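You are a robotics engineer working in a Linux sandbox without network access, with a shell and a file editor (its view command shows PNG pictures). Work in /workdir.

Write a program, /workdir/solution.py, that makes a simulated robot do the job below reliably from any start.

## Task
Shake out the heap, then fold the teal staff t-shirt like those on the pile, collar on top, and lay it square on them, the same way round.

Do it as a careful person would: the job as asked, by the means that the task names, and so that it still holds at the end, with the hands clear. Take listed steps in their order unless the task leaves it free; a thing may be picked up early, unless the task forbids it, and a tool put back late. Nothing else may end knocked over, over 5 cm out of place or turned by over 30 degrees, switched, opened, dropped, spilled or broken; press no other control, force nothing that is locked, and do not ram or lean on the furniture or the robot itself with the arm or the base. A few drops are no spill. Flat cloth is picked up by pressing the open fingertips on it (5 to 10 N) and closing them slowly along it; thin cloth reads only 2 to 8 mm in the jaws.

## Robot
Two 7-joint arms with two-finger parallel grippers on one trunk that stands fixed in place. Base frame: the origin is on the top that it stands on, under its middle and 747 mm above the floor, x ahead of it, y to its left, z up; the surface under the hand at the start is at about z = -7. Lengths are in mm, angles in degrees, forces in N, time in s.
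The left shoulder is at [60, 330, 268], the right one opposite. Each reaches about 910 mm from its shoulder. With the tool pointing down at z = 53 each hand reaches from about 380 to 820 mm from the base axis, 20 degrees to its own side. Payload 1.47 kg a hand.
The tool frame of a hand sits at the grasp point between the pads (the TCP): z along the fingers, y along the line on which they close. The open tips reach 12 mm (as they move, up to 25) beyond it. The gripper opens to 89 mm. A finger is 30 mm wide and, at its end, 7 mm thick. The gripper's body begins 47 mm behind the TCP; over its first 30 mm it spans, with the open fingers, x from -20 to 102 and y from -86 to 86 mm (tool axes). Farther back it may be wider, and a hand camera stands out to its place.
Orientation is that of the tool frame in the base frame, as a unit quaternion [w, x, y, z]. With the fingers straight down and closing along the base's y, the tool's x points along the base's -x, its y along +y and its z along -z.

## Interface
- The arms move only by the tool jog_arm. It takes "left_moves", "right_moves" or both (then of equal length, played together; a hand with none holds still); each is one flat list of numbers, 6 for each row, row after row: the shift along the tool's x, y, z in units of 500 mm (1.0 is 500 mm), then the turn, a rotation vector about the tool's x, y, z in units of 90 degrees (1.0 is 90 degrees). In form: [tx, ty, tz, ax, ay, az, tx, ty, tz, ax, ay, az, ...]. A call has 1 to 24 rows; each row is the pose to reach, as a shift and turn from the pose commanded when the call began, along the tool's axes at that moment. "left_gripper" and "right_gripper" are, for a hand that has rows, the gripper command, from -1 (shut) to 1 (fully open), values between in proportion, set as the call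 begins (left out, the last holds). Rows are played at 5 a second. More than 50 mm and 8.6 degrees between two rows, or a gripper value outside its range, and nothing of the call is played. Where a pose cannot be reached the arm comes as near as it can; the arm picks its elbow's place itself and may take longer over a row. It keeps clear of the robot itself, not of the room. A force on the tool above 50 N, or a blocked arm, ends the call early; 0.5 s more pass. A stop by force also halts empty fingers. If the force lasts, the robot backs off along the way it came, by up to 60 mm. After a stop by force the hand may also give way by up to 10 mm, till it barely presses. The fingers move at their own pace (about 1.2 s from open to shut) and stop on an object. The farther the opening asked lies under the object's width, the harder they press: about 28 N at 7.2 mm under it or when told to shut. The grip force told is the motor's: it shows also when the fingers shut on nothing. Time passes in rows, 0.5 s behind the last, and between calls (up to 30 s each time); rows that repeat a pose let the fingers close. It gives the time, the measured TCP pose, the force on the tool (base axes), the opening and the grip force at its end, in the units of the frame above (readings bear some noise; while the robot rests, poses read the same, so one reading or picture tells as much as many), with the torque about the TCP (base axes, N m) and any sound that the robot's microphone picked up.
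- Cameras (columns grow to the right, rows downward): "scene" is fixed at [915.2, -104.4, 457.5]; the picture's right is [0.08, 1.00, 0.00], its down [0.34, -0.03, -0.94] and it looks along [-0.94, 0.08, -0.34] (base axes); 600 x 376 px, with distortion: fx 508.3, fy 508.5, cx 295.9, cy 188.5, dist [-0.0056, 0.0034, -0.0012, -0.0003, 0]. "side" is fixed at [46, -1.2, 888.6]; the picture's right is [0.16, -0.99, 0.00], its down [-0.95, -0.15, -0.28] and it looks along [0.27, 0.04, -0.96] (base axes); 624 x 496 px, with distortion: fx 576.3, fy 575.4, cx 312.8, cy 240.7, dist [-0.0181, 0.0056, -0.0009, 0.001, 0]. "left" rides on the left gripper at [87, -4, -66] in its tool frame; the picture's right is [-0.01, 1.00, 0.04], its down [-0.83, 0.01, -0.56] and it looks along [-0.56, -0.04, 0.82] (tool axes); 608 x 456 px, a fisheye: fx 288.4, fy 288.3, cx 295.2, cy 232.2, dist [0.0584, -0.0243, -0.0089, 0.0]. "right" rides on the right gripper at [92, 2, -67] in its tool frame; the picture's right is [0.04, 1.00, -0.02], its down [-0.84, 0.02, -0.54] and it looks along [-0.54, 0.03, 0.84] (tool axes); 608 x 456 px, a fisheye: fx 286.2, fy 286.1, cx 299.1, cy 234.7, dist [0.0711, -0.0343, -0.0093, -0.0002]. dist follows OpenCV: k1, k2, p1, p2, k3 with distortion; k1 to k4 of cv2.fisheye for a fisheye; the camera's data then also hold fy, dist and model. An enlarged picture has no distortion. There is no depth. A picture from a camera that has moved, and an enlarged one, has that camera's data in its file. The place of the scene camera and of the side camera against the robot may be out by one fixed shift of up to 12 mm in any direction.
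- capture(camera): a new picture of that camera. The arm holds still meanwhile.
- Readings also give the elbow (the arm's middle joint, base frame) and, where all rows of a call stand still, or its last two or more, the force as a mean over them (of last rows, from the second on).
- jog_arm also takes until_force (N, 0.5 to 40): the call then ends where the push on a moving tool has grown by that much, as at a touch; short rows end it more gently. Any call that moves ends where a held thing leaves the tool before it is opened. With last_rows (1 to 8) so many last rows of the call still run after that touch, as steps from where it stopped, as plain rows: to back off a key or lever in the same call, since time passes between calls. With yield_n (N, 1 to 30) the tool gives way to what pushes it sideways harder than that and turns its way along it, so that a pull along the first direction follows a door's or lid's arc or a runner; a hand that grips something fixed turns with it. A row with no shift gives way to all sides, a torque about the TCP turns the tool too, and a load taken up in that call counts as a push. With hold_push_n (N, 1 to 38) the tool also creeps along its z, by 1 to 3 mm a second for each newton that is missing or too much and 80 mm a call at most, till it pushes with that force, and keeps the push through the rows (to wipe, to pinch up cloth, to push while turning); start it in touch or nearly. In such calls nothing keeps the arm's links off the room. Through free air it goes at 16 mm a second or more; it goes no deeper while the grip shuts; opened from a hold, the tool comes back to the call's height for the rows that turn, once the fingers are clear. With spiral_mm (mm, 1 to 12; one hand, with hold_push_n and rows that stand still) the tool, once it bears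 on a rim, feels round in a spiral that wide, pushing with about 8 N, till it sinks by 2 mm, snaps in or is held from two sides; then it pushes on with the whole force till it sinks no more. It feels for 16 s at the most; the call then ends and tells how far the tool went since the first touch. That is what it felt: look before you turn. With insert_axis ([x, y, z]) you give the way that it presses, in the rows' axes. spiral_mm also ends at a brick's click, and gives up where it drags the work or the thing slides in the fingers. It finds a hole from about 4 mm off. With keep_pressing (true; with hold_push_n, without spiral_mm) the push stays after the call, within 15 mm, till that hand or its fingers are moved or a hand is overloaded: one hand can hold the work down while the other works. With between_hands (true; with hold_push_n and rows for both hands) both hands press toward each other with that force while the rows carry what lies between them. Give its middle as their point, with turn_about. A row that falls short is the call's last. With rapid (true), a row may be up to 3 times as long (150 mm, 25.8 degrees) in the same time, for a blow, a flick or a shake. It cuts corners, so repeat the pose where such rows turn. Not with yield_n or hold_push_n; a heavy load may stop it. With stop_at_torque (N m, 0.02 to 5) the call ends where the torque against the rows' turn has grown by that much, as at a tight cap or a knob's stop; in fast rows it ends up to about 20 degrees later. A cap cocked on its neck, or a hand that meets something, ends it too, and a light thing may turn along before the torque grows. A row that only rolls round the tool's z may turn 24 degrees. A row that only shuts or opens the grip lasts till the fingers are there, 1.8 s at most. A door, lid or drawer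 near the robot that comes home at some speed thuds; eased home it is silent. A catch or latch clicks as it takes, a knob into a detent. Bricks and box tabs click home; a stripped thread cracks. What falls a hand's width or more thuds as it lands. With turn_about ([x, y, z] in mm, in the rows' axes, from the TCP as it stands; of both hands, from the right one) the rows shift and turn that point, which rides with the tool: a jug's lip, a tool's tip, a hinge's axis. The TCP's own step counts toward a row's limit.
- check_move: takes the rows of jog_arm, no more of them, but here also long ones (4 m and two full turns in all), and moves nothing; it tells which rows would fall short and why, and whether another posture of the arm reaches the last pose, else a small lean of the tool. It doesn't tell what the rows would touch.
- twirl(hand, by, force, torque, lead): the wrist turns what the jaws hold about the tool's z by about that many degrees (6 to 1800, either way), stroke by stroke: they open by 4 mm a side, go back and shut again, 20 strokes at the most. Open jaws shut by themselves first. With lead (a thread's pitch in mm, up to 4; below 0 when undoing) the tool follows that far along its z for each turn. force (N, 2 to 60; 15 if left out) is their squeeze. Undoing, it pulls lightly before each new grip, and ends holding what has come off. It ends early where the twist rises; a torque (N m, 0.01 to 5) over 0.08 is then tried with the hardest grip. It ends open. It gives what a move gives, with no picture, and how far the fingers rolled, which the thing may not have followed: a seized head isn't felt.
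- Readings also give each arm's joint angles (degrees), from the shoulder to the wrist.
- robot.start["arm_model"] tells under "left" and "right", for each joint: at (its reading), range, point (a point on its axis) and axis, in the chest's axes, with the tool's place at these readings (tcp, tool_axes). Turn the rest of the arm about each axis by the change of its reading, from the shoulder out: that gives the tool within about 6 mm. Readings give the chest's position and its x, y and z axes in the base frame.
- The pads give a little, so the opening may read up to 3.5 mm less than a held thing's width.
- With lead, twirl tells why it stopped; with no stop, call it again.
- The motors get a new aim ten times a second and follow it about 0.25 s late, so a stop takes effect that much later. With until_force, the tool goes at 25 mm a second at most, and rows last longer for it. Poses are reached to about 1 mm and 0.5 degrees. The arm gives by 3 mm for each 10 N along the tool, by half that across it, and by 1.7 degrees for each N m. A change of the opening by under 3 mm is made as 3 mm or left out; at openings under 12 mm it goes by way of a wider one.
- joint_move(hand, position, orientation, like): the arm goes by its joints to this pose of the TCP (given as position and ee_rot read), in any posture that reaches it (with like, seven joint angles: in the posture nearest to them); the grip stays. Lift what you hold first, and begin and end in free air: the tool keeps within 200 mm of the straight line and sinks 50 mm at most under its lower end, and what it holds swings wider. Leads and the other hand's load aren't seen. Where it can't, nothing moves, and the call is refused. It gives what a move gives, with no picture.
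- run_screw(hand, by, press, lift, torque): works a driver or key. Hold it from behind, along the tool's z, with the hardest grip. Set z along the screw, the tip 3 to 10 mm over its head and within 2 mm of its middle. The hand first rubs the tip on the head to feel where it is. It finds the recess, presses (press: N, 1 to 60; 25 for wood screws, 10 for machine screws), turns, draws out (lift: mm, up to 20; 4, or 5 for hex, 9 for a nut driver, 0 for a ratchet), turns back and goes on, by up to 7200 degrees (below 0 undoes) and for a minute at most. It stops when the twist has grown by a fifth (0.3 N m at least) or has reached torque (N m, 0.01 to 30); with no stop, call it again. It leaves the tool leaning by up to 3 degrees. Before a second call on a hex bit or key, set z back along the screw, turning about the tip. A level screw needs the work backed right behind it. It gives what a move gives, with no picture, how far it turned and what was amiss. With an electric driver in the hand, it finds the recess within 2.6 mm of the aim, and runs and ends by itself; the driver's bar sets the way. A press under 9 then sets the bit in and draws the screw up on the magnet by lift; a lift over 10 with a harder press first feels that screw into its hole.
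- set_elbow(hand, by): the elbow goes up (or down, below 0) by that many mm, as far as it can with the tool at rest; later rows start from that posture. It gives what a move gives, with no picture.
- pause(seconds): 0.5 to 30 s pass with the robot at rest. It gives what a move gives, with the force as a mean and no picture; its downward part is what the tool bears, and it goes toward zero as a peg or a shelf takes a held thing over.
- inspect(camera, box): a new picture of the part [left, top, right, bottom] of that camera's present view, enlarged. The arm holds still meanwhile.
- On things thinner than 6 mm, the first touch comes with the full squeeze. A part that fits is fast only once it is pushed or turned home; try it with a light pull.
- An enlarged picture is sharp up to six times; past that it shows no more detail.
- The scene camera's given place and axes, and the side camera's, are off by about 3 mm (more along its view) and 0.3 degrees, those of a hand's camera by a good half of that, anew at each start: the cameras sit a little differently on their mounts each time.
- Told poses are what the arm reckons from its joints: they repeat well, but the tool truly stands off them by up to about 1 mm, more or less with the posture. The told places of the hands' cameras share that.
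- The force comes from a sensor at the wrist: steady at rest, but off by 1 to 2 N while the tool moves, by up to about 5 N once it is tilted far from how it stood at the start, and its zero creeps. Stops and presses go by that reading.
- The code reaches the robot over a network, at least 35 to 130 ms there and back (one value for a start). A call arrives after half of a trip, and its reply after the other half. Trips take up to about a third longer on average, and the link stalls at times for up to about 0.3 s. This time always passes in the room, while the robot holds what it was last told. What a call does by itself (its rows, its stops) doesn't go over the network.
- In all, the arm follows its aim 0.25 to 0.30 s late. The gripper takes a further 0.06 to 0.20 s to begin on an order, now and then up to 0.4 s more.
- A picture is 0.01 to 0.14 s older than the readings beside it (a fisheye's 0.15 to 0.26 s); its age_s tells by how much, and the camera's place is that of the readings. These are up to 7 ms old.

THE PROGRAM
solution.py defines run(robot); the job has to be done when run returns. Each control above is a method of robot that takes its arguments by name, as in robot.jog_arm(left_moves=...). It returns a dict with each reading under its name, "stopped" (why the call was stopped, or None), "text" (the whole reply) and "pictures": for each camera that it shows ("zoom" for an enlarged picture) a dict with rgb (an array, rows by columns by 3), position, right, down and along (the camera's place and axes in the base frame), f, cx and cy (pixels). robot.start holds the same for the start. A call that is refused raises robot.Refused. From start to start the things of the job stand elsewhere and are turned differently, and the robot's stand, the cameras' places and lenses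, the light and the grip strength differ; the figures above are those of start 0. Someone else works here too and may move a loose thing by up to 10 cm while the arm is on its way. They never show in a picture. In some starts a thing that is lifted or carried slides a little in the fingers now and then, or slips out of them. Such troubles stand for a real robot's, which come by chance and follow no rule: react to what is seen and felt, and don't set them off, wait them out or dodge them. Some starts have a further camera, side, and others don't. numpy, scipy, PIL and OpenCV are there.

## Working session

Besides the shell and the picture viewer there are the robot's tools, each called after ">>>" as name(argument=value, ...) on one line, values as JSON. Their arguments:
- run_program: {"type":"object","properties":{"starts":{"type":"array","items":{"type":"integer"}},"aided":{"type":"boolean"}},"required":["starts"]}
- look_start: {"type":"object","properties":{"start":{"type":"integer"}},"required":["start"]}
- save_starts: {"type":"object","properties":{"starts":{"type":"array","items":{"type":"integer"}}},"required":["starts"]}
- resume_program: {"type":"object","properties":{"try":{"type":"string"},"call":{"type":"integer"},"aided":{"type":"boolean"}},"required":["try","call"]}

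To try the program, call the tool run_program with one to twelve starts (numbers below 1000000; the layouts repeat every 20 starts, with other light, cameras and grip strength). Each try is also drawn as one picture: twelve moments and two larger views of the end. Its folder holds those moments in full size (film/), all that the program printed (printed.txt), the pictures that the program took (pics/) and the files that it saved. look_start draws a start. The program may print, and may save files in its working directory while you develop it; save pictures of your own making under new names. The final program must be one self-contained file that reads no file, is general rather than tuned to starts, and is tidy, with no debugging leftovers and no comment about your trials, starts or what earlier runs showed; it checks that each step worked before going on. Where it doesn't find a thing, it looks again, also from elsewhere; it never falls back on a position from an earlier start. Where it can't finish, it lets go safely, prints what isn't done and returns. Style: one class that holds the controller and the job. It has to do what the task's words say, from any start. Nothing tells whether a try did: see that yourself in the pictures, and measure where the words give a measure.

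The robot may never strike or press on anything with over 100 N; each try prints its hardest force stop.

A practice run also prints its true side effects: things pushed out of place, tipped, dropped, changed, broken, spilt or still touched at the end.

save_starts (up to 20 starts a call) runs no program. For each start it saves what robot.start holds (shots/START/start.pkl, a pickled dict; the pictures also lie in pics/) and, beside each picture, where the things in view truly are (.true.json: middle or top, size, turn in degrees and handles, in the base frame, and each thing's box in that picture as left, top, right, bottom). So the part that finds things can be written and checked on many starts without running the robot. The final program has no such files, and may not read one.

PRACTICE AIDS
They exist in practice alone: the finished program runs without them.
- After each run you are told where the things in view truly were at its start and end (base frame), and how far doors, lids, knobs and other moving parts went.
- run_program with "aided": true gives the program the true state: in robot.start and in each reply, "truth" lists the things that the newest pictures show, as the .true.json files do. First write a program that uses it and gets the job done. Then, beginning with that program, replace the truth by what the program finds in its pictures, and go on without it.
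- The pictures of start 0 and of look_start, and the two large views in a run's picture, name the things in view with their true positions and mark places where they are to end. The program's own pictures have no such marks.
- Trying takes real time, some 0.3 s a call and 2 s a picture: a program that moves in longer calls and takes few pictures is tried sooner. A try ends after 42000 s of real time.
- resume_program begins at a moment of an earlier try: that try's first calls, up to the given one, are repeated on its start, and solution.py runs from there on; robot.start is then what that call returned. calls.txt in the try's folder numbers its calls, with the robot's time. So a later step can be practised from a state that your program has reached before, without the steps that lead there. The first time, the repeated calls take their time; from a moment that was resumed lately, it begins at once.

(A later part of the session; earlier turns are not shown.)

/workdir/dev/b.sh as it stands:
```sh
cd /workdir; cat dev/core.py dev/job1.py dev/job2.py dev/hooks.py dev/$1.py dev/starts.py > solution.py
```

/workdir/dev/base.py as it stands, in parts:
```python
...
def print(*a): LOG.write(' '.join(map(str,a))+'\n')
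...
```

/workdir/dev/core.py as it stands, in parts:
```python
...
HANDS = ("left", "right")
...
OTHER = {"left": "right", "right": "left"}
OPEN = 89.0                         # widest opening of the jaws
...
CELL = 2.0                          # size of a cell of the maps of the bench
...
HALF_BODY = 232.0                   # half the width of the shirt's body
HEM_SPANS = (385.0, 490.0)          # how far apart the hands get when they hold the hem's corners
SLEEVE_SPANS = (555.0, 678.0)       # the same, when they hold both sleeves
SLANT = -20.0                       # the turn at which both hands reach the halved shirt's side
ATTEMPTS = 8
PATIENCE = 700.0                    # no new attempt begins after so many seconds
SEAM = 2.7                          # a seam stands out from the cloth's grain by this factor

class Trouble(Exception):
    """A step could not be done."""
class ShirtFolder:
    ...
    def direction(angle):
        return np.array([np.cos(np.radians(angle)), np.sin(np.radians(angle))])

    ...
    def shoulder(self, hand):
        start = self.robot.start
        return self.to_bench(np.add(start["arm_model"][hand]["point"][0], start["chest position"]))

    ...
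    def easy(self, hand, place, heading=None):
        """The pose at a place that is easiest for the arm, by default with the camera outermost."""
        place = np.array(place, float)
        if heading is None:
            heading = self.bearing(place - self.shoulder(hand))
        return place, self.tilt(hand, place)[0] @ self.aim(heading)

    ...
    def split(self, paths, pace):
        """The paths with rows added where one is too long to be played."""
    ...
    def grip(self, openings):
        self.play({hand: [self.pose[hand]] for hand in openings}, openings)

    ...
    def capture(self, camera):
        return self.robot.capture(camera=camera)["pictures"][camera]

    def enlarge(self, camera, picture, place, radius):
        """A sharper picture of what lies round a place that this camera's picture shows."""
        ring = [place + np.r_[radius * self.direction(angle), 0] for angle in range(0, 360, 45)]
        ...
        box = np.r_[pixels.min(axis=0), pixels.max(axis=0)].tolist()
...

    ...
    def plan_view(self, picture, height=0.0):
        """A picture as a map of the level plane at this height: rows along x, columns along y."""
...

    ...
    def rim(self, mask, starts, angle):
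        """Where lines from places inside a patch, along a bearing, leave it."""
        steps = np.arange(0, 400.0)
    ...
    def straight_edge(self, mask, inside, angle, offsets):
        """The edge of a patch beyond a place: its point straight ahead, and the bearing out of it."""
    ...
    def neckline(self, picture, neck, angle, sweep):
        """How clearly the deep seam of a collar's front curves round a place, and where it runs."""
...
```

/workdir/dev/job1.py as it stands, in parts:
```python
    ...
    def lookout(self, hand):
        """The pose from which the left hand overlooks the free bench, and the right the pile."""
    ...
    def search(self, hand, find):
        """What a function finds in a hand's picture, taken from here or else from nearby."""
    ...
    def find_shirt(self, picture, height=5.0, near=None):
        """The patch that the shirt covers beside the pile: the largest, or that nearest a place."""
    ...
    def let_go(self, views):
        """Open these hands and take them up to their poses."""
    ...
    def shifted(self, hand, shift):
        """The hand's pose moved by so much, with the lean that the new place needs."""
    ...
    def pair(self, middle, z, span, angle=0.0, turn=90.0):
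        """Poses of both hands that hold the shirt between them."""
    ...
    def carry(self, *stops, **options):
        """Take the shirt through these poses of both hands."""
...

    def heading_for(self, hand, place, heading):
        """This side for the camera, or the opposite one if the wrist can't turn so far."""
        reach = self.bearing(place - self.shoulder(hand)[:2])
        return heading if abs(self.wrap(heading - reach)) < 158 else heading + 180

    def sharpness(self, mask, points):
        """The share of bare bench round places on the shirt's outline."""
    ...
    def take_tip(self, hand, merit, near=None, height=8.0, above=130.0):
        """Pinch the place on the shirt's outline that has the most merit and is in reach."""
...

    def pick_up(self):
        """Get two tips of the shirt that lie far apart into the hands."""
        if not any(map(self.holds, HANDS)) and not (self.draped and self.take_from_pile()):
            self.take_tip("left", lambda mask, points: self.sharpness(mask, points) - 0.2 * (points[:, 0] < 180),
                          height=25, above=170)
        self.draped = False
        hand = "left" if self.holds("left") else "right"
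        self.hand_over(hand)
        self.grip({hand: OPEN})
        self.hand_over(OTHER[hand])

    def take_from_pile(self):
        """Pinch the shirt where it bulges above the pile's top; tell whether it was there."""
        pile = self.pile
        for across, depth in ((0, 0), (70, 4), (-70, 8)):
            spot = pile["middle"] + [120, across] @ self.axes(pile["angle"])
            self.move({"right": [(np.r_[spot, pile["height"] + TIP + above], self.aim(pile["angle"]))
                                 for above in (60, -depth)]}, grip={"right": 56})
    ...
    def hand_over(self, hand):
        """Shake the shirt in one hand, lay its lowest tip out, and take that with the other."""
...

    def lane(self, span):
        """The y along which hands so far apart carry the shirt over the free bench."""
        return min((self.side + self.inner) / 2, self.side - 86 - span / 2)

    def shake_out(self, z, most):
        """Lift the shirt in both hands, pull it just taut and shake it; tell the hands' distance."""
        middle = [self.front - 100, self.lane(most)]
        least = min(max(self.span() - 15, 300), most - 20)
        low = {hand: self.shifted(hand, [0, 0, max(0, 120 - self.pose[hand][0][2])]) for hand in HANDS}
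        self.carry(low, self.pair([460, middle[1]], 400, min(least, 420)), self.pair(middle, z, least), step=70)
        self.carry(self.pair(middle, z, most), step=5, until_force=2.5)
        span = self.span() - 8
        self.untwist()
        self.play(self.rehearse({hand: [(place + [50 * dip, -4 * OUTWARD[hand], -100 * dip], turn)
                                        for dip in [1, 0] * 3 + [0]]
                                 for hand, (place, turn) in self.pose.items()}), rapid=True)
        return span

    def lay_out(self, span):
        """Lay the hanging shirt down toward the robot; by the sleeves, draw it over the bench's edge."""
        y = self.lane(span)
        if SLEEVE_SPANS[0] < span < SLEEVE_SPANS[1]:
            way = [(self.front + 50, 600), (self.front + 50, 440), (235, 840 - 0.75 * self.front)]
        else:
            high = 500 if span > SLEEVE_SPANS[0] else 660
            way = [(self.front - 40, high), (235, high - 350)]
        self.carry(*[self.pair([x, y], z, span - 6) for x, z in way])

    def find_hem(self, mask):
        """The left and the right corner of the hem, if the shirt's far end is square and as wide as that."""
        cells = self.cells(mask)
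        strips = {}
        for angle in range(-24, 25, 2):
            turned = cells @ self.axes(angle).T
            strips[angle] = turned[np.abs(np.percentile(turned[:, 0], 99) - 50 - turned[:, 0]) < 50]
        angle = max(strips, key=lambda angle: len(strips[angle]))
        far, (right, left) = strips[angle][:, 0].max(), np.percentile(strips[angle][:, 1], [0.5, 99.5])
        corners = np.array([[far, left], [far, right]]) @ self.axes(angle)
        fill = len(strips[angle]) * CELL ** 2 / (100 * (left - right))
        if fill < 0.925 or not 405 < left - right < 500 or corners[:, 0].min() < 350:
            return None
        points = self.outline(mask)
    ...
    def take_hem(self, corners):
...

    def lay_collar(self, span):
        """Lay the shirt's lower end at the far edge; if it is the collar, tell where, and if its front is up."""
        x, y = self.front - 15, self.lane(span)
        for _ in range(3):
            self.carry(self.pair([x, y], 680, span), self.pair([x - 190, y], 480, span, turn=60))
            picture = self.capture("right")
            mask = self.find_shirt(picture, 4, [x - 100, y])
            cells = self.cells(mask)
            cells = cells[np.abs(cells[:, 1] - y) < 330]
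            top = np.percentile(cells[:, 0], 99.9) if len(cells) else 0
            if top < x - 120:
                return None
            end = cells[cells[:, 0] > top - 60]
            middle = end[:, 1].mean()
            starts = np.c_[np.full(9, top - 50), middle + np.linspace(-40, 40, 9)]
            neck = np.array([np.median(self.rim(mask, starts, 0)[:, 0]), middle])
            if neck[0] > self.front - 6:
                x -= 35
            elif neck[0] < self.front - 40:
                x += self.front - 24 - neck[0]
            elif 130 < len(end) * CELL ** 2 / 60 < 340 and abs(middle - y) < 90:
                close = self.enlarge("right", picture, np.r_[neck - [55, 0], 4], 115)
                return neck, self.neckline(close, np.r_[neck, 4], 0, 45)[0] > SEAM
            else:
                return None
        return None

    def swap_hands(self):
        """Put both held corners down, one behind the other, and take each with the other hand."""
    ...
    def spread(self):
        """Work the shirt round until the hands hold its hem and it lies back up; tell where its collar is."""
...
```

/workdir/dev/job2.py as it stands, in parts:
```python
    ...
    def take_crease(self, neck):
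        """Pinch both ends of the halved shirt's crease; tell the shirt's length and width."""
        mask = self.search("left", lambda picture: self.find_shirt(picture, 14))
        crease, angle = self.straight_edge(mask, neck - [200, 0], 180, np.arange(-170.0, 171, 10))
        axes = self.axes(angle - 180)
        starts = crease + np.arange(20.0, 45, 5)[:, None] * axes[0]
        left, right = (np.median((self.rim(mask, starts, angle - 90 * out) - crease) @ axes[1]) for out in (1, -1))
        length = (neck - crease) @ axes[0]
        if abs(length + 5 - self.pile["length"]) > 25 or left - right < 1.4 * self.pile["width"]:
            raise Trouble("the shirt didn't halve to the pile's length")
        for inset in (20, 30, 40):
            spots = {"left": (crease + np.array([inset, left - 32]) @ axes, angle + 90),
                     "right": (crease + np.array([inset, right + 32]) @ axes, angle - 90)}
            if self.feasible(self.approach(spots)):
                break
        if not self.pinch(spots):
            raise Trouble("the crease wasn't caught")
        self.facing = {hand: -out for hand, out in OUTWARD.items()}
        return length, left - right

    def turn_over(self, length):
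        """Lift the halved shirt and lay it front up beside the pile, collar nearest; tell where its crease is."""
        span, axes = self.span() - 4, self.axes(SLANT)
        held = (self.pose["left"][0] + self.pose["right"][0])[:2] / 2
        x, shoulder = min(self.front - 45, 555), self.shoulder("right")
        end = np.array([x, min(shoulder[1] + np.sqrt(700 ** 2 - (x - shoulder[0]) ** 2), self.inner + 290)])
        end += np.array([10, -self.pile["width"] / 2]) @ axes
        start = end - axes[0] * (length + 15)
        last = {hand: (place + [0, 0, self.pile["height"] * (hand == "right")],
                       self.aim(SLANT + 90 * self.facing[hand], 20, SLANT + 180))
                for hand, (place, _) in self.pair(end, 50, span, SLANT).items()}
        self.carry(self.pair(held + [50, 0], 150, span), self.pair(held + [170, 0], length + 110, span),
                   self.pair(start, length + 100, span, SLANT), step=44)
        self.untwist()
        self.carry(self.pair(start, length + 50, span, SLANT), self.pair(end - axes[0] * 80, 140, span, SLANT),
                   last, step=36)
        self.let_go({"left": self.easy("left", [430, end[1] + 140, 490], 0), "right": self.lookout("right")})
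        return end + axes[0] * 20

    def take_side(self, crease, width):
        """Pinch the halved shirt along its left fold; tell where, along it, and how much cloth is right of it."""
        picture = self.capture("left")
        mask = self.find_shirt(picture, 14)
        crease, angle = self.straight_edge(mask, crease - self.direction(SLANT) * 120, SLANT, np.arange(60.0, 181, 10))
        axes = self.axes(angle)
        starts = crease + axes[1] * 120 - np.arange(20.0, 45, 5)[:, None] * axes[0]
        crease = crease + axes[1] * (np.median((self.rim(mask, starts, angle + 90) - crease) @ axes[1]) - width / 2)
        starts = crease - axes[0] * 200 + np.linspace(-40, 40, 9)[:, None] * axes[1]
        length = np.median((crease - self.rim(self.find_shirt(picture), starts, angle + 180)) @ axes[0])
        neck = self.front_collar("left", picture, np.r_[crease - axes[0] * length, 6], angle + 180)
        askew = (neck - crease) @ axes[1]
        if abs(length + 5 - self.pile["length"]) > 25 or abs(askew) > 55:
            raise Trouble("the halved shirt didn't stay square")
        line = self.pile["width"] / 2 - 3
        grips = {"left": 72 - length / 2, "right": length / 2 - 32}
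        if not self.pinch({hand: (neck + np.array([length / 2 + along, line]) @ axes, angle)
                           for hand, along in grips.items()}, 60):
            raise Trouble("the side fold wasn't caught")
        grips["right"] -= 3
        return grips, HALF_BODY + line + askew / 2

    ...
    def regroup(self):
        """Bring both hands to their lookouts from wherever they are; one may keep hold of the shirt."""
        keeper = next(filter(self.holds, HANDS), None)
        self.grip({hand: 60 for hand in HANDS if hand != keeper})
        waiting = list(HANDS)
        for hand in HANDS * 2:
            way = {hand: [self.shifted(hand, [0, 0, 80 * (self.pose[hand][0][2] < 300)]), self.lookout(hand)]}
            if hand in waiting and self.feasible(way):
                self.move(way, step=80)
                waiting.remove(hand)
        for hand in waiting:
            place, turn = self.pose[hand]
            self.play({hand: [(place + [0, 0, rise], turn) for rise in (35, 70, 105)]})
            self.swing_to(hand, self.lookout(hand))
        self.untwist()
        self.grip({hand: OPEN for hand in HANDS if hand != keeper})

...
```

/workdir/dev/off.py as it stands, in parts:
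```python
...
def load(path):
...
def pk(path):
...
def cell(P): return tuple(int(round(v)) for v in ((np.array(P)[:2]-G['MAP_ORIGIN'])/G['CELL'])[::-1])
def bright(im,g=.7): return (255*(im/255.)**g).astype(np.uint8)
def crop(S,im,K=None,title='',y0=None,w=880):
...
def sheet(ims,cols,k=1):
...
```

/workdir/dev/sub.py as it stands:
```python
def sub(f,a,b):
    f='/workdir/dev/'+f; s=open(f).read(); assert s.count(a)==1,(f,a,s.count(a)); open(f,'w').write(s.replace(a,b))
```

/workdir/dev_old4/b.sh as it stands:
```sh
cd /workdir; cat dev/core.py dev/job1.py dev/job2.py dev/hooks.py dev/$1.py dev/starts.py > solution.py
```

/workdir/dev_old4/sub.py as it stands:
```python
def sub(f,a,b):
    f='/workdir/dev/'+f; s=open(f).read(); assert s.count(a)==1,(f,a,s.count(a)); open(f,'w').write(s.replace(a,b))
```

View /workdir/v/a.jpg

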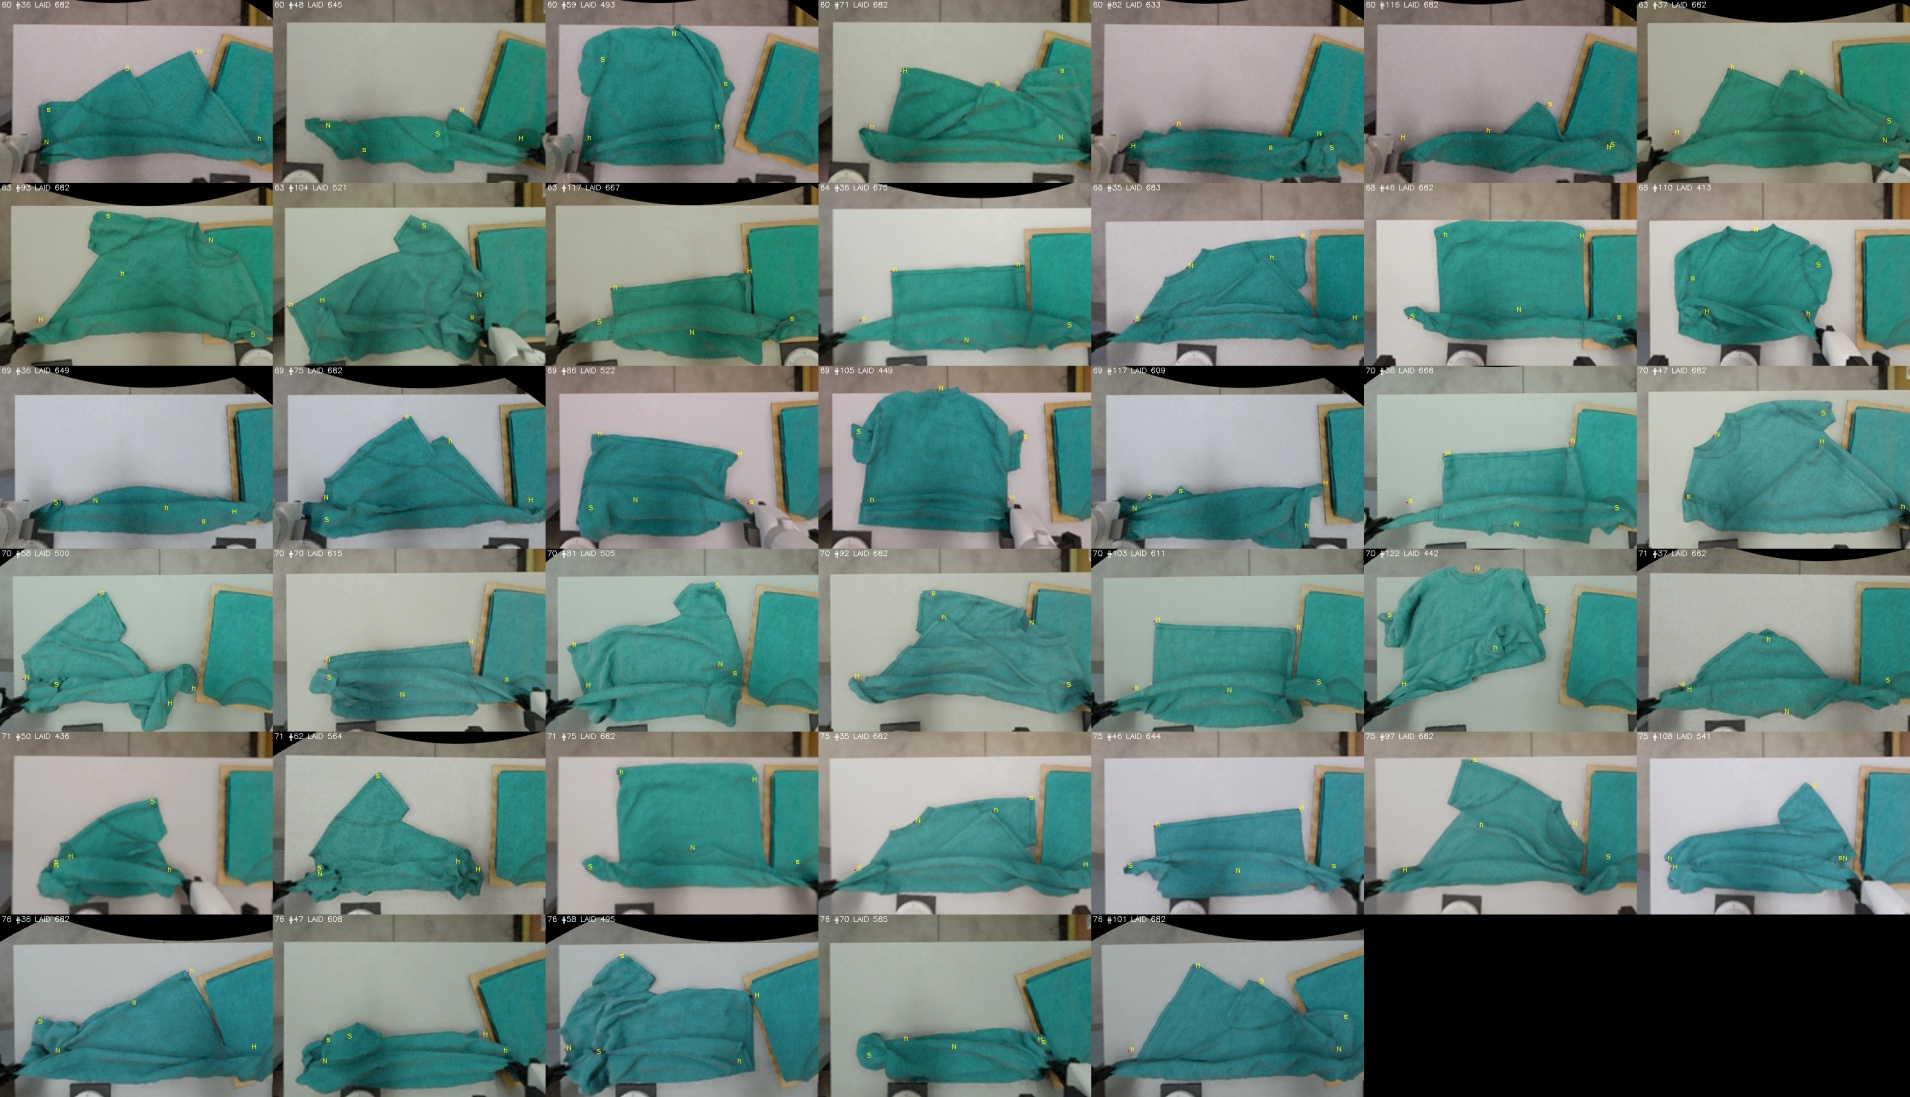

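```bash
cd /workdir/dev && cat > /tmp/ed1.py <<'EOF'
import sys; sys.path.insert(0,'/workdir/dev')
from sub import sub
import re
C,J1,J2='/workdir/dev/core.py','/workdir/dev/job1.py','/workdir/dev/job2.py'
sub(C,'''HEM_SPANS = (385.0, 490.0)          # how far apart the hands get when they hold the hem's corners
SLEEVE_SPANS = (555.0, 678.0)       # the same, when they hold both sleeves
''','''HEM_SPANS = (385.0, 505.0)          # how far apart the hands get when they hold the hem's corners
WIDEST = 690.0                      # the hands never go farther apart
DRAW_X = 245.0                      # the hands draw the shirt in as far as this
DRAW = 0.77                         # by how much they rise to draw its end in by a millimetre
SLACK = 25.0                        # by how much a neat fold may differ from the pile
''')
sub(C,"SEAM = 2.7 ","SEAM = 3.0 ")
s=open(J1).read()
def cut(s,name,new):
    m=re.search(r'    def %s\(.*?(?=\n    def |\n    # ---|\Z)'%name,s,re.S); assert m,name
    return s[:m.start()]+new+s[m.end():]
s=cut(s,'pick_up','''    def pick_up(self):
        """Get two tips of the shirt that lie far apart into the hands; tell which has the older hold."""
        if self.keeper() is None:
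            try:
                self.take_tip("left", lambda mask, points: self.sharpness(mask, points) - 0.2 * (points[:, 0] < 180),
                              height=25, above=170)
            except Trouble:
                if not (self.draped and self.take_from_pile()):
                    raise
            hand = self.keeper()
            self.hand_over(hand)
            self.grip({hand: OPEN})
        hand = self.keeper()
        self.hand_over(hand)
        self.draped = False
        return hand
''')
s=cut(s,'lane','''    def lane(self, span):
        """The y along which hands so far apart carry the shirt over the free bench."""
        best = (self.side + self.inner) / 2 if span < HEM_SPANS[1] else max(self.inner + HALF_BODY + 15, 0)
        return min(best, self.side - 86 - span / 2)
''')
s=s.replace("least = min(max(self.span() - 15, 300), most - 20)","least = np.clip(self.span() - 15, 260, most - 20)")
s=cut(s,'lay_out','''    def lay_out(self, span):
        """Let the shirt hang beyond the bench's far edge, and start to draw it in over that."""
        hang = 505 if span > 565 else 620
        way = [(self.front + 50, self.pose["left"][0][2] - 40), (self.front + 50, 470),
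               (DRAW_X, hang - DRAW * (self.front - DRAW_X))]
        self.carry(*[self.pair([x, self.lane(span)], z, span) for x, z in way])

    def draw_in(self, spare, steps):
        """Raise the hands till the shirt's end lies so far inside the bench's edge; give the last view of it."""
        while True:
            picture = self.capture("right")
            mask = self.find_shirt(picture, 4, self.between_hands() + [100, 0])
            excess = self.far_end(mask)[0] - self.front + spare
            if excess < 0 or not steps:
                return picture, mask
            self.carry({hand: self.shifted(hand, [0, 0, DRAW * (min(excess, spare + 15) + 12)]) for hand in HANDS})
            steps -= 1

    def far_end(self, mask):
        """Where the shirt reaches farthest from the robot, slim spikes aside."""
        end = self.cells(mask)[-150:]
        return np.array([end[0, 0], np.median(end[:, 1])])
''')
s=cut(s,'lay_collar','''    def find_neck(self, mask):
        """The middle of the collar's edge, if the shirt's far end has the shape of its shoulders."""
        cells = self.cells(mask)
        depths = self.far_end(mask)[0] - cells[:, 0]
        collar, shoulders = (cells[np.abs(depths - depth) < 15] for depth in (20, 100))
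        if not (150 < len(collar) * CELL ** 2 / 30 < 340 < len(shoulders) * CELL ** 2 / 30):
            return None
        middle = collar.mean(axis=0)
        if abs(middle[1] - self.between_hands()[1]) > 75 or abs(middle[1] - shoulders[:, 1].mean()) > 50:
            return None
        neck = np.median(self.rim(mask, middle + np.linspace([-20, -40], [-20, 40], 9), 0), axis=0)
        return neck if self.front - 75 < neck[0] < self.front else None

    def front_is_up(self, picture, neck):
        close = self.enlarge("right", picture, np.r_[neck - [50, 0], 4], 145)
        return max(self.neckline(close, np.r_[neck + [0, aside], 4], 0, 45)[0] for aside in range(-30, 31, 15)) > SEAM
''')
s=cut(s,'spread','''    def spread(self, hand):
        """Work the shirt round until the hands hold its hem and it lies back up; tell where its collar is."""
        by_hem = False
        for turn in range(10):
            span = self.shake_out(710 if turn else 620, HEM_SPANS[1] - 1 if by_hem else WIDEST)
            self.lay_out(span)
            if HEM_SPANS[0] < span < HEM_SPANS[1]:
                picture, mask = self.draw_in(2, 6)
                if (neck := self.find_neck(mask)) is not None:
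                    if not self.front_is_up(picture, neck):
                        return neck
                    self.swap_hands()
                    by_hem = True
                    continue
            aside = self.far_end(self.draw_in(55, 4)[1])[1] - self.lane(span)
            if turn % 2 == 0 and span > 565 and 90 < abs(aside) < 240:
                hand = "left" if aside > 0 else "right"
            by_hem = self.regrip(hand, span)
            hand = OTHER[hand]
        raise Trouble("the shirt didn't come open")

    def regrip(self, hand, span):
        """Take the laid shirt's hem if that lies farthest, and tell so; else take its farthest tip in this hand."""
        self.carry(self.pair([DRAW_X, self.lane(span)], 110, max(span - 40, 260)))
        self.let_go({hand: self.lookout(hand) if hand == "left" else self.easy(hand, [440, 50, 450], 0)})
        near, held = [400, self.lane(span)], self.pose[OTHER[hand]][0][:2]
        hem = self.find_hem(self.search(hand, lambda picture: self.find_shirt(picture, near=near)))
        if hem is None:
            self.take_tip(hand, lambda mask, points: points[:, 0] + 300 * self.sharpness(mask, points)
                          - 1000 * (np.linalg.norm(points - held, axis=1) < 265), near)
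        else:
            self.let_go({OTHER[hand]: self.shifted(OTHER[hand], [120, 0, 90])})
            self.take_hem(hem)
        return hem is not None
''')
s=s.replace('''    def heading_for(self''','''    def between_hands(self):
        return (self.pose["left"][0] + self.pose["right"][0])[:2] / 2

    def keeper(self):
        """A hand that holds the shirt, if there is one."""
        return next(filter(self.holds, HANDS), None)

    def heading_for(self''')
open(J1,'w').write(s)
sub(J2,'''        span = self.span()
        way = [(300, 350), (250, 290), (150, 190), (64, 55)]
''','''        span, (x, _, z) = self.span(), self.pose["left"][0]
        cloth = z + DRAW * (neck[0] - x) - 63
        short = np.clip(2 * self.pile["length"] + 10 - cloth, 40, 140)
        way = [(300, cloth - 255), (250, cloth - 315), (short + 80, 190), (short, 55)]
''')
sub(J2,"        held = (self.pose[\"left\"][0] + self.pose[\"right\"][0])[:2] / 2\n","        held = self.between_hands()\n")
sub(J2,"keeper = next(filter(self.holds, HANDS), None)","keeper = self.keeper()")
sub(J2,'if abs(length + 5 - self.pile["length"]) > 25 or left','if abs(length + 10 - self.pile["length"]) > SLACK or left')
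sub(J2,'if abs(length + 5 - self.pile["length"]) > 25 or abs(askew)','if abs(length + 5 - self.pile["length"]) > SLACK or abs(askew)')
EOF
python /tmp/ed1.py; grep -n "COLLAR\|HALVED\|TURNED" ../runs/015_start{64,71,76,75}/log.txt ../runs/012_start{21,22,32,39}/log.txt | cut -c1-200; for n in 60 63 64 65 67 68 69 70 71 73 75 76; do sed -n 2p ../runs/015_start$n/log.txt; done
```

```text
../runs/015_start64/log.txt:19:[#50 3009s t=121] COLLAR ([600.0, 266.0], True) true [599. 257.] True L[393,485,480] F[-0.3,-2.1,-0.5] o3.3 R[393,53,481] F[-0.1,2.4,-0.2] o4.3
../runs/015_start64/log.txt:27:[#67 4304s t=168] COLLAR ([584.0, 292.0], False) true [590. 295.] False L[401,484,479] F[-0.4,-2.2,-0.7] o5.0 R[401,56,479] F[-0.5,2.8,-0.2] o3.6
../runs/015_start64/log.txt:31:[#73 4653s t=184] HALVED [315. 455.] L[299,496,28] F[1.3,0.2,6.0] o5.9 R[287,100,29] F[1.3,0.5,6.3] o4.0
../runs/015_start64/log.txt:38:[#84 5685s t=211] TURNED (128, 360) L[348,248,29] F[1.4,0.9,5.9] o6.9 R[554,174,29] F[-0.1,1.2,5.9] o6.3
../runs/015_start71/log.txt:18:[#45 2748s t=108] COLLAR None true [353. 432.] True L[403,473,480] F[0.2,-2.5,-0.9] o3.9 R[401,33,480] F[-0.3,2.1,-0.1] o3.1
../runs/015_start71/log.txt:36:[#87 5901s t=209] COLLAR ([571.0, 234.0], False) true [564. 199.] False L[367,464,480] F[0.2,-1.5,-0.5] o4.5 R[367,39,480] F[0.5,1.1,-0.5] o5.9
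../runs/015_start71/log.txt:40:[#93 6202s t=223] HALVED [320. 458.] L[273,415,28] F[-0.1,0.5,5.8] o7.3 R[272,19,29] F[1.0,-0.7,6.4] o5.9
../runs/015_start71/log.txt:47:[#103 6865s t=248] TURNED (128, 351) L[348,222,28] F[0.2,-1.2,5.6] o7.3 R[558,141,28] F[-0.3,-0.2,5.9] o5.3
../runs/015_start76/log.txt:51:[#112 8218s t=280] COLLAR ([570.0, 246.0], False) true [573. 224.] False L[361,495,480] F[0.1,-1.4,-0.2] o2.8 R[363,42,479] F[0.3,1.9,-0.5] o3.1
../runs/015_start76/log.txt:55:[#118 8352s t=294] HALVED [330. 437.] L[260,425,29] F[-0.3,-0.2,6.4] o6.8 R[262,48,28] F[1.2,0.1,6.0] o4.7
../runs/015_start76/log.txt:60:[#124 8576s t=309] TURNED None L[430,171,490] F[0.4,0.1,0.2] o88.7 R[449,-214,489] F[0.1,0.3,0.1] o88.7
../runs/015_start75/log.txt:24:[#60 3694s t=151] COLLAR ([572.0, 286.0], False) true [565. 274.] False L[331,503,481] F[0.2,-1.6,-0.9] o2.9 R[331,43,479] F[0.3,1.4,-0.8] o3.2
../runs/015_start75/log.txt:26:[#64 3942s t=160] HALVED None L[447,275,490] F[-0.0,-0.1,-0.3] o88.7 R[450,-219,486] F[0.1,-0.3,-0.4] o88.7
../runs/012_start21/log.txt:20:[#56 3780s t=146] COLLAR err [ -27. -106.] a -4 fit 5.1 held True front False L[269,465,345] F[1.1,-1.0,0.5] o4.4 R[271,56,344] F[-0.4,0.6,-0.2] o5.3
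../runs/012_start21/log.txt:22:[#60 3938s t=155] HALVED len 301 angle -0.2 width 487 off -4 L[452,262,489] F[-0.2,0.1,0.0] o88.9 R[447,-241,490] F[-0.4,-0.1,0.0] o88.9
../runs/012_start21/log.txt:27:[#68 4421s t=176] COLLAR err [ 7. 98.] a 158 fit 4.6 held False front False L[431,212,489] F[-0.5,0.1,0.5] o88.9 R[450,-241,491] F[-0.3,0.1,0.0] o88.4
../runs/012_start21/log.txt:28:[#69 4421s t=176] TURNED len 325 angle -17.9 side 231 off 5 L[431,212,489] F[-0.5,0.1,0.5] o88.9 R[450,-241,491] F[-0.3,0.1,0.0] o88.4
../runs/012_start22/log.txt:24:[#68 4737s t=169] COLLAR err [-20. -66.] a -6 fit 5.9 held True front False L[275,507,346] F[0.8,-0.7,-1.0] o3.6 R[276,62,345] F[0.5,1.0,-0.1] o5.2
../runs/012_start22/log.txt:26:[#72 4873s t=176] HALVED len 281 angle -3.3 width 451 off 20 L[450,281,487] F[0.3,-0.2,-0.5] o88.9 R[449,-204,489] F[0.1,0.4,-0.7] o88.9
../runs/012_start22/log.txt:31:[#81 5356s t=197] COLLAR err [-31. -98.] a 174 fit 6.0 held False front False L[430,146,490] F[0.3,-0.0,-0.8] o88.4 R[451,-205,490] F[0.3,0.9,0.5] o88.9
../runs/012_start22/log.txt:32:[#82 5357s t=197] TURNED len 327 angle -18.1 side 228 off 27 L[430,146,490] F[0.3,-0.0,-0.8] o88.4 R[451,-205,490] F[0.3,0.9,0.5] o88.9
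../runs/012_start32/log.txt:20:[#56 3773s t=134] COLLAR err [-19.  77.] a 18 fit 4.6 held True front False L[258,491,345] F[0.4,-0.9,-0.2] o4.8 R[262,55,343] F[-0.4,1.3,-0.3] o4.0
../runs/012_start32/log.txt:22:[#60 3973s t=144] HALVED len 299 angle 0.0 width 485 off -4 L[450,269,488] F[0.5,-0.1,0.0] o88.7 R[448,-213,489] F[-0.2,0.3,-0.3] o88.7
../runs/012_start32/log.txt:27:[#70 4475s t=170] COLLAR err [5. 4.] a 162 fit 6.7 held False front False L[430,150,490] F[0.3,-0.3,0.1] o88.3 R[450,-214,490] F[-0.2,0.2,0.1] o88.3
../runs/012_start32/log.txt:28:[#71 4476s t=170] TURNED len 323 angle -19.0 side 239 off -5 L[430,150,490] F[0.3,-0.3,0.1] o88.3 R[450,-214,490] F[-0.2,0.2,0.1] o88.3
../runs/012_start39/log.txt:20:[#55 4039s t=138] COLLAR err [-19.  42.] a 16 fit 5.1 held True front False L[269,380,346] F[-0.3,-1.0,-0.2] o5.2 R[268,-70,347] F[-0.0,0.9,-0.3] o5.2
../runs/012_start39/log.txt:22:[#59 4243s t=148] HALVED len 307 angle 0.0 width 489 off -10 L[449,176,490] F[-0.2,-0.2,-0.1] o88.7 R[452,-290,488] F[0.2,0.1,0.1] o88.7
../runs/012_start39/log.txt:27:[#69 4812s t=172] COLLAR err [30. 93.] a 152 fit 5.1 held False front False L[430,169,489] F[-0.3,-0.2,0.0] o88.7 R[450,-287,490] F[0.1,0.0,0.4] o88.7
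../runs/012_start39/log.txt:28:[#70 4813s t=172] TURNED len 350 angle -17.8 side 237 off 4 L[430,169,489] F[-0.3,-0.2,0.0] o88.7 R[450,-287,490] F[0.1,0.0,0.4] o88.7
616.0 380.0 -193 [ 0.  0. -5.] {'middle': [364.1, -391.0], 'angle': -16.2, 'length': 333.9, 'width': 263.0, 'fill': 0.9, 'height': 45.0}
612.0 468.0 -113 [ 0.  0. -6.] {'middle': [377.3, -282.6], 'angle': 4.8, 'length': 339.2, 'width': 268.6, 'fill': 0.9, 'height': 45.0}
612.0 578.0 -39 [ 0.  0. -7.] {'middle': [359.0, -199.2], 'angle': 2.6, 'length': 334.4, 'width': 263.7, 'fill': 0.9, 'height': 45.0}
606.0 596.0 -46 [ 0.  0. -0.] {'middle': [371.2, -213.4], 'angle': -4.8, 'length': 333.6, 'width': 264.1, 'fill': 0.9, 'height': 45.0}
606.0 582.0 -24 [ 0.  0. -1.] {'middle': [379.3, -178.5], 'angle': 0.6, 'length': 335.0, 'width': 265.1, 'fill': 0.9, 'height': 45.0}
570.0 620.0 -40 [ 0.  0. -0.] {'middle': [353.9, -198.0], 'angle': 1.9, 'length': 334.0, 'width': 264.2, 'fill': 0.9, 'height': 45.0}
602.0 394.0 -291 [0. 0. 0.] {'middle': [385.0, -460.2], 'angle': 5.0, 'length': 337.4, 'width': 266.2, 'fill': 0.9, 'height': 45.0}
610.0 560.0 -30 [ 0.  0. -8.] {'middle': [366.4, -203.1], 'angle': -6.3, 'length': 338.6, 'width': 266.5, 'fill': 0.9, 'height': 45.0}
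608.0 580.0 -77 [ 0.  0. -1.] {'middle': [390.4, -230.9], 'angle': -0.2, 'length': 338.8, 'width': 266.5, 'fill': 0.9, 'height': 45.0}
578.0 630.0 -22 [ 0.  0. -7.] {'middle': [360.7, -181.1], 'angle': 1.6, 'length': 339.6, 'width': 268.6, 'fill': 0.9, 'height': 45.0}
606.0 600.0 -55 [0. 0. 0.] {'middle': [387.0, -215.5], 'angle': -2.3, 'length': 335.3, 'width': 265.9, 'fill': 0.9, 'height': 45.0}
602.0 580.0 -7 [ 0.  0. -6.] {'middle': [361.1, -216.5], 'angle': 20.4, 'length': 335.4, 'width': 266.9, 'fill': 1.0, 'height': 45.0}Traceback (most recent call last):
  File "/tmp/ed1.py", line 5, in <module>
    sub(C,'''HEM_SPANS = (385.0, 490.0)          # how far apart the hands get when they hold the hem's corners
    ~~~^^^^^^^^^^^^^^^^^^^^^^^^^^^^^^^^^^^^^^^^^^^^^^^^^^^^^^^^^^^^^^^^^^^^^^^^^^^^^^^^^^^^^^^^^^^^^^^^^^^^^^^^
    SLEEVE_SPANS = (555.0, 678.0)       # the same, when they hold both sleeves
    ^^^^^^^^^^^^^^^^^^^^^^^^^^^^^^^^^^^^^^^^^^^^^^^^^^^^^^^^^^^^^^^^^^^^^^^^^^^
    ...<4 lines>...
    SLACK = 25.0                        # by how much a neat fold may differ from the pile
    ^^^^^^^^^^^^^^^^^^^^^^^^^^^^^^^^^^^^^^^^^^^^^^^^^^^^^^^^^^^^^^^^^^^^^^^^^^^^^^^^^^^^^^
    ''')
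    ^^^^
  File "/workdir/dev/sub.py", line 2, in sub
    f='/workdir/dev/'+f; s=open(f).read(); assert s.count(a)==1,(f,a,s.count(a)); open(f,'w').write(s.replace(a,b))
                           ~~~~^^^
FileNotFoundError: [Errno 2] No such file or directory: '/workdir/dev//workdir/dev/core.py'
```

```bash
cd /workdir/dev && W=HALVED,TURNED C=5 python lays.py 015 0.88 64 71 75 76 63
```

```text
(no output)
```

View /workdir/v/a.jpg

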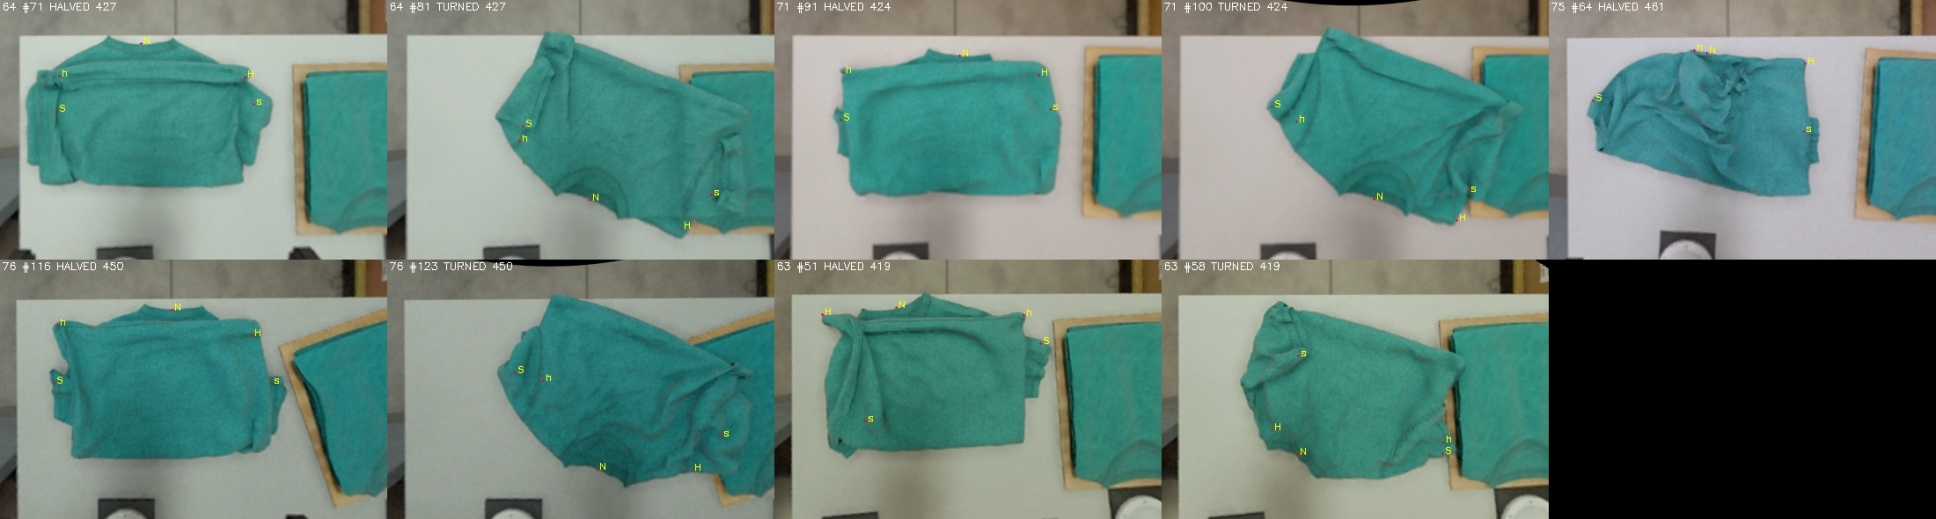

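```bash
cd /workdir/dev && sed -i "s#f='/workdir/dev/'+f;#f='/workdir/dev/'+f.split('/')[-1];#" sub.py && python /tmp/ed1.py && sh b.sh full && cat > /tmp/t.py <<'EOF'
import sys; sys.path.insert(0,'/workdir/dev')
from off import *
ims=[]
for f,w in (('076/p123',437),('064/p081',455),('071/p100',458)):
    n,k=f.split('/'); S,p,K=pk(glob.glob(f'/workdir/runs/015_start{int(n)}/{k}*')[0]); self=S; SLANT=-20; width=w
    axes=S.axes(SLANT); x, shoulder = min(self.front - 45, 555), self.shoulder("right")
    end = np.array([x, min(shoulder[1] + np.sqrt(700 ** 2 - (x - shoulder[0]) ** 2), self.inner + 290)]); end += np.array([10, -self.pile["width"] / 2]) @ axes; crease=end+axes[0]*20
    mask = self.find_shirt(p, 14)
    crease, angle = self.straight_edge(mask, crease - self.direction(SLANT) * 120, SLANT, np.arange(60.0, 181, 10)); axes = self.axes(angle)
    starts = crease + axes[1] * 120 - np.arange(20.0, 45, 5)[:, None] * axes[0]
    crease = crease + axes[1] * (np.median((self.rim(mask, starts, angle + 90) - crease) @ axes[1]) - width / 2)
    starts = crease - axes[0] * 200 + np.linspace(-40, 40, 9)[:, None] * axes[1]
    r=self.rim(self.find_shirt(p), starts, angle + 180); print(angle,(crease - r) @ axes[0],(crease-K[:,:2])@axes.T)
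    im=bright(S.plan_view(p,8))
    for q in list(r)+[crease+axes[1]*t for t in range(-220,221,20)]: cv2.circle(im,cell(q),1,(255,0,255),-1)
    ims.append(crop(S,im,K))
sheet(ims,3,1.45)
EOF
python /tmp/t.py
```

```text
-17.13759477388816 [362. 363. 361. 358. 357. 356. 356. 356. 361.] [[ 295.   203.3]
 [ 200.3 -178.6]
 [ 202.6 -246.9]
 [ 200.1  243.1]
 [ 357.7   -3.4]]
-20.000000000000068 [329. 327. 326. 326. 325. 324. 324. 323. 325.] [[ 315.4  216. ]
 [ 254.6 -196.8]
 [ 219.8 -201.7]
 [ 220.6  253.2]
 [ 325.3   -1.1]]
-21.28893756018688 [327. 326. 325. 327. 327. 328. 328. 330. 334.] [[ 306.   204.4]
 [ 228.7 -216.8]
 [ 217.  -281.5]
 [ 235.2  204.9]
 [ 328.6   12. ]]
```

View /workdir/v/a.jpg

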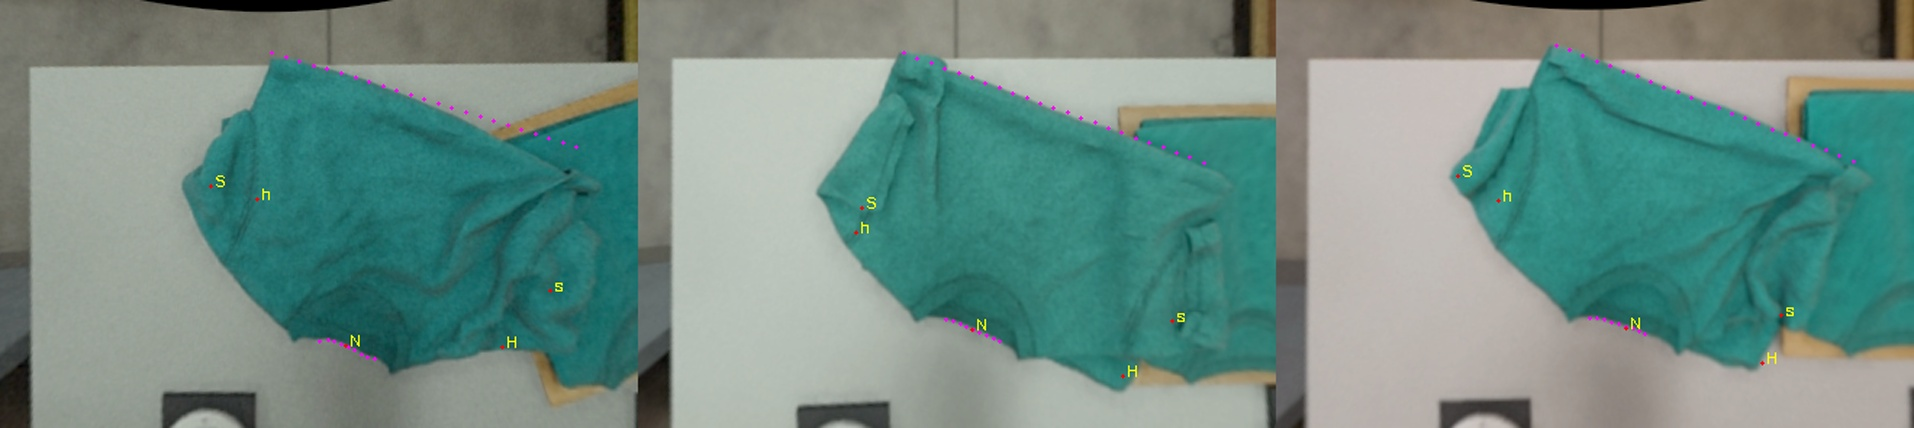

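```bash
cd /workdir && ls runs/015_start64 runs/015_start64/pics | head -80 | tr '\n' ' '; python - <<'EOF'
import json,glob,numpy as np
for r in ('015_start64','015_start71','012_start39','012_start21'):
    fs=sorted(glob.glob(f'/workdir/runs/{r}/**/*.true.json',recursive=True))
    print(r,fs[-1:] )
    if fs:
        for t in json.load(open(fs[-1]))['things']:
            if 'shirt' in t['name']: print({k:v for k,v in t.items() if k not in('box',)})
for t in json.load(open(glob.glob('/workdir/shots/4/pics/*scene*.true.json')[0]))['things']:
    if 'folded' in t['name']: print(t)
EOF
```

```text
runs/015_start64: calls.txt film film.png log.txt p003_left.pkl p006_right.pkl p008_right.pkl p009_left.pkl p014_right.pkl p017_right.pkl p023_left.pkl p025_left.pkl p036_right.pkl p045_right.pkl p047_right.pkl p049_right.pkl p050_zoom.pkl p055_left.pkl p062_right.pkl p064_right.pkl p066_right.pkl p067_zoom.pkl p071_left.pkl p081_left.pkl p082_zoom.pkl p087_right.pkl p094_right.pkl p095_zoom.pkl p096_right.pkl p097_zoom.pkl pics printed.txt solution.py  runs/015_start64/pics: 000_left.json 000_left.png 000_right.json 000_right.png 000_scene.json 000_scene.png 000_side.json 000_side.png 004_left.json 004_left.png 008_right.json 008_right.png 010_right.json 010_right.png 011_left.json 011_left.png 018_right.json 018_right.png 022_right.json 022_right.png 030_left.json 030_left.png 033_left.json 033_left.png 048_right.json 048_right.png 061_right.json 061_right.png 063_right.json 063_right.png 066_right.json 066_right.png 067_zoom.json 067_zoom.png 073_left.json 073_left.png 083_right.json 083_right.png 085_right.json 085_right.png 088_right.json 088_right.png 089_zoom.json 089_zoom.png 015_start64 []
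015_start71 []
012_start39 []
012_start21 []
{'name': 'folded teal t-shirt', 'centre': [337.0, -216.0, 27.0], 'corners': [[520.0, -81.0, 26.0], [180.0, -99.0, 30.0], [203.0, -358.0, 35.0], [518.0, -330.0, 28.0]], 'top_z': 38.0, 'box': [-8, 316, 152, 386]}
{'name': 'folded teal t-shirt', 'centre': [343.0, -222.0, 8.0], 'corners': [[530.0, -96.0, 8.0], [193.0, -98.0, 12.0], [204.0, -357.0, 17.0], [518.0, -344.0, 9.0]], 'top_z': 18.0}
```

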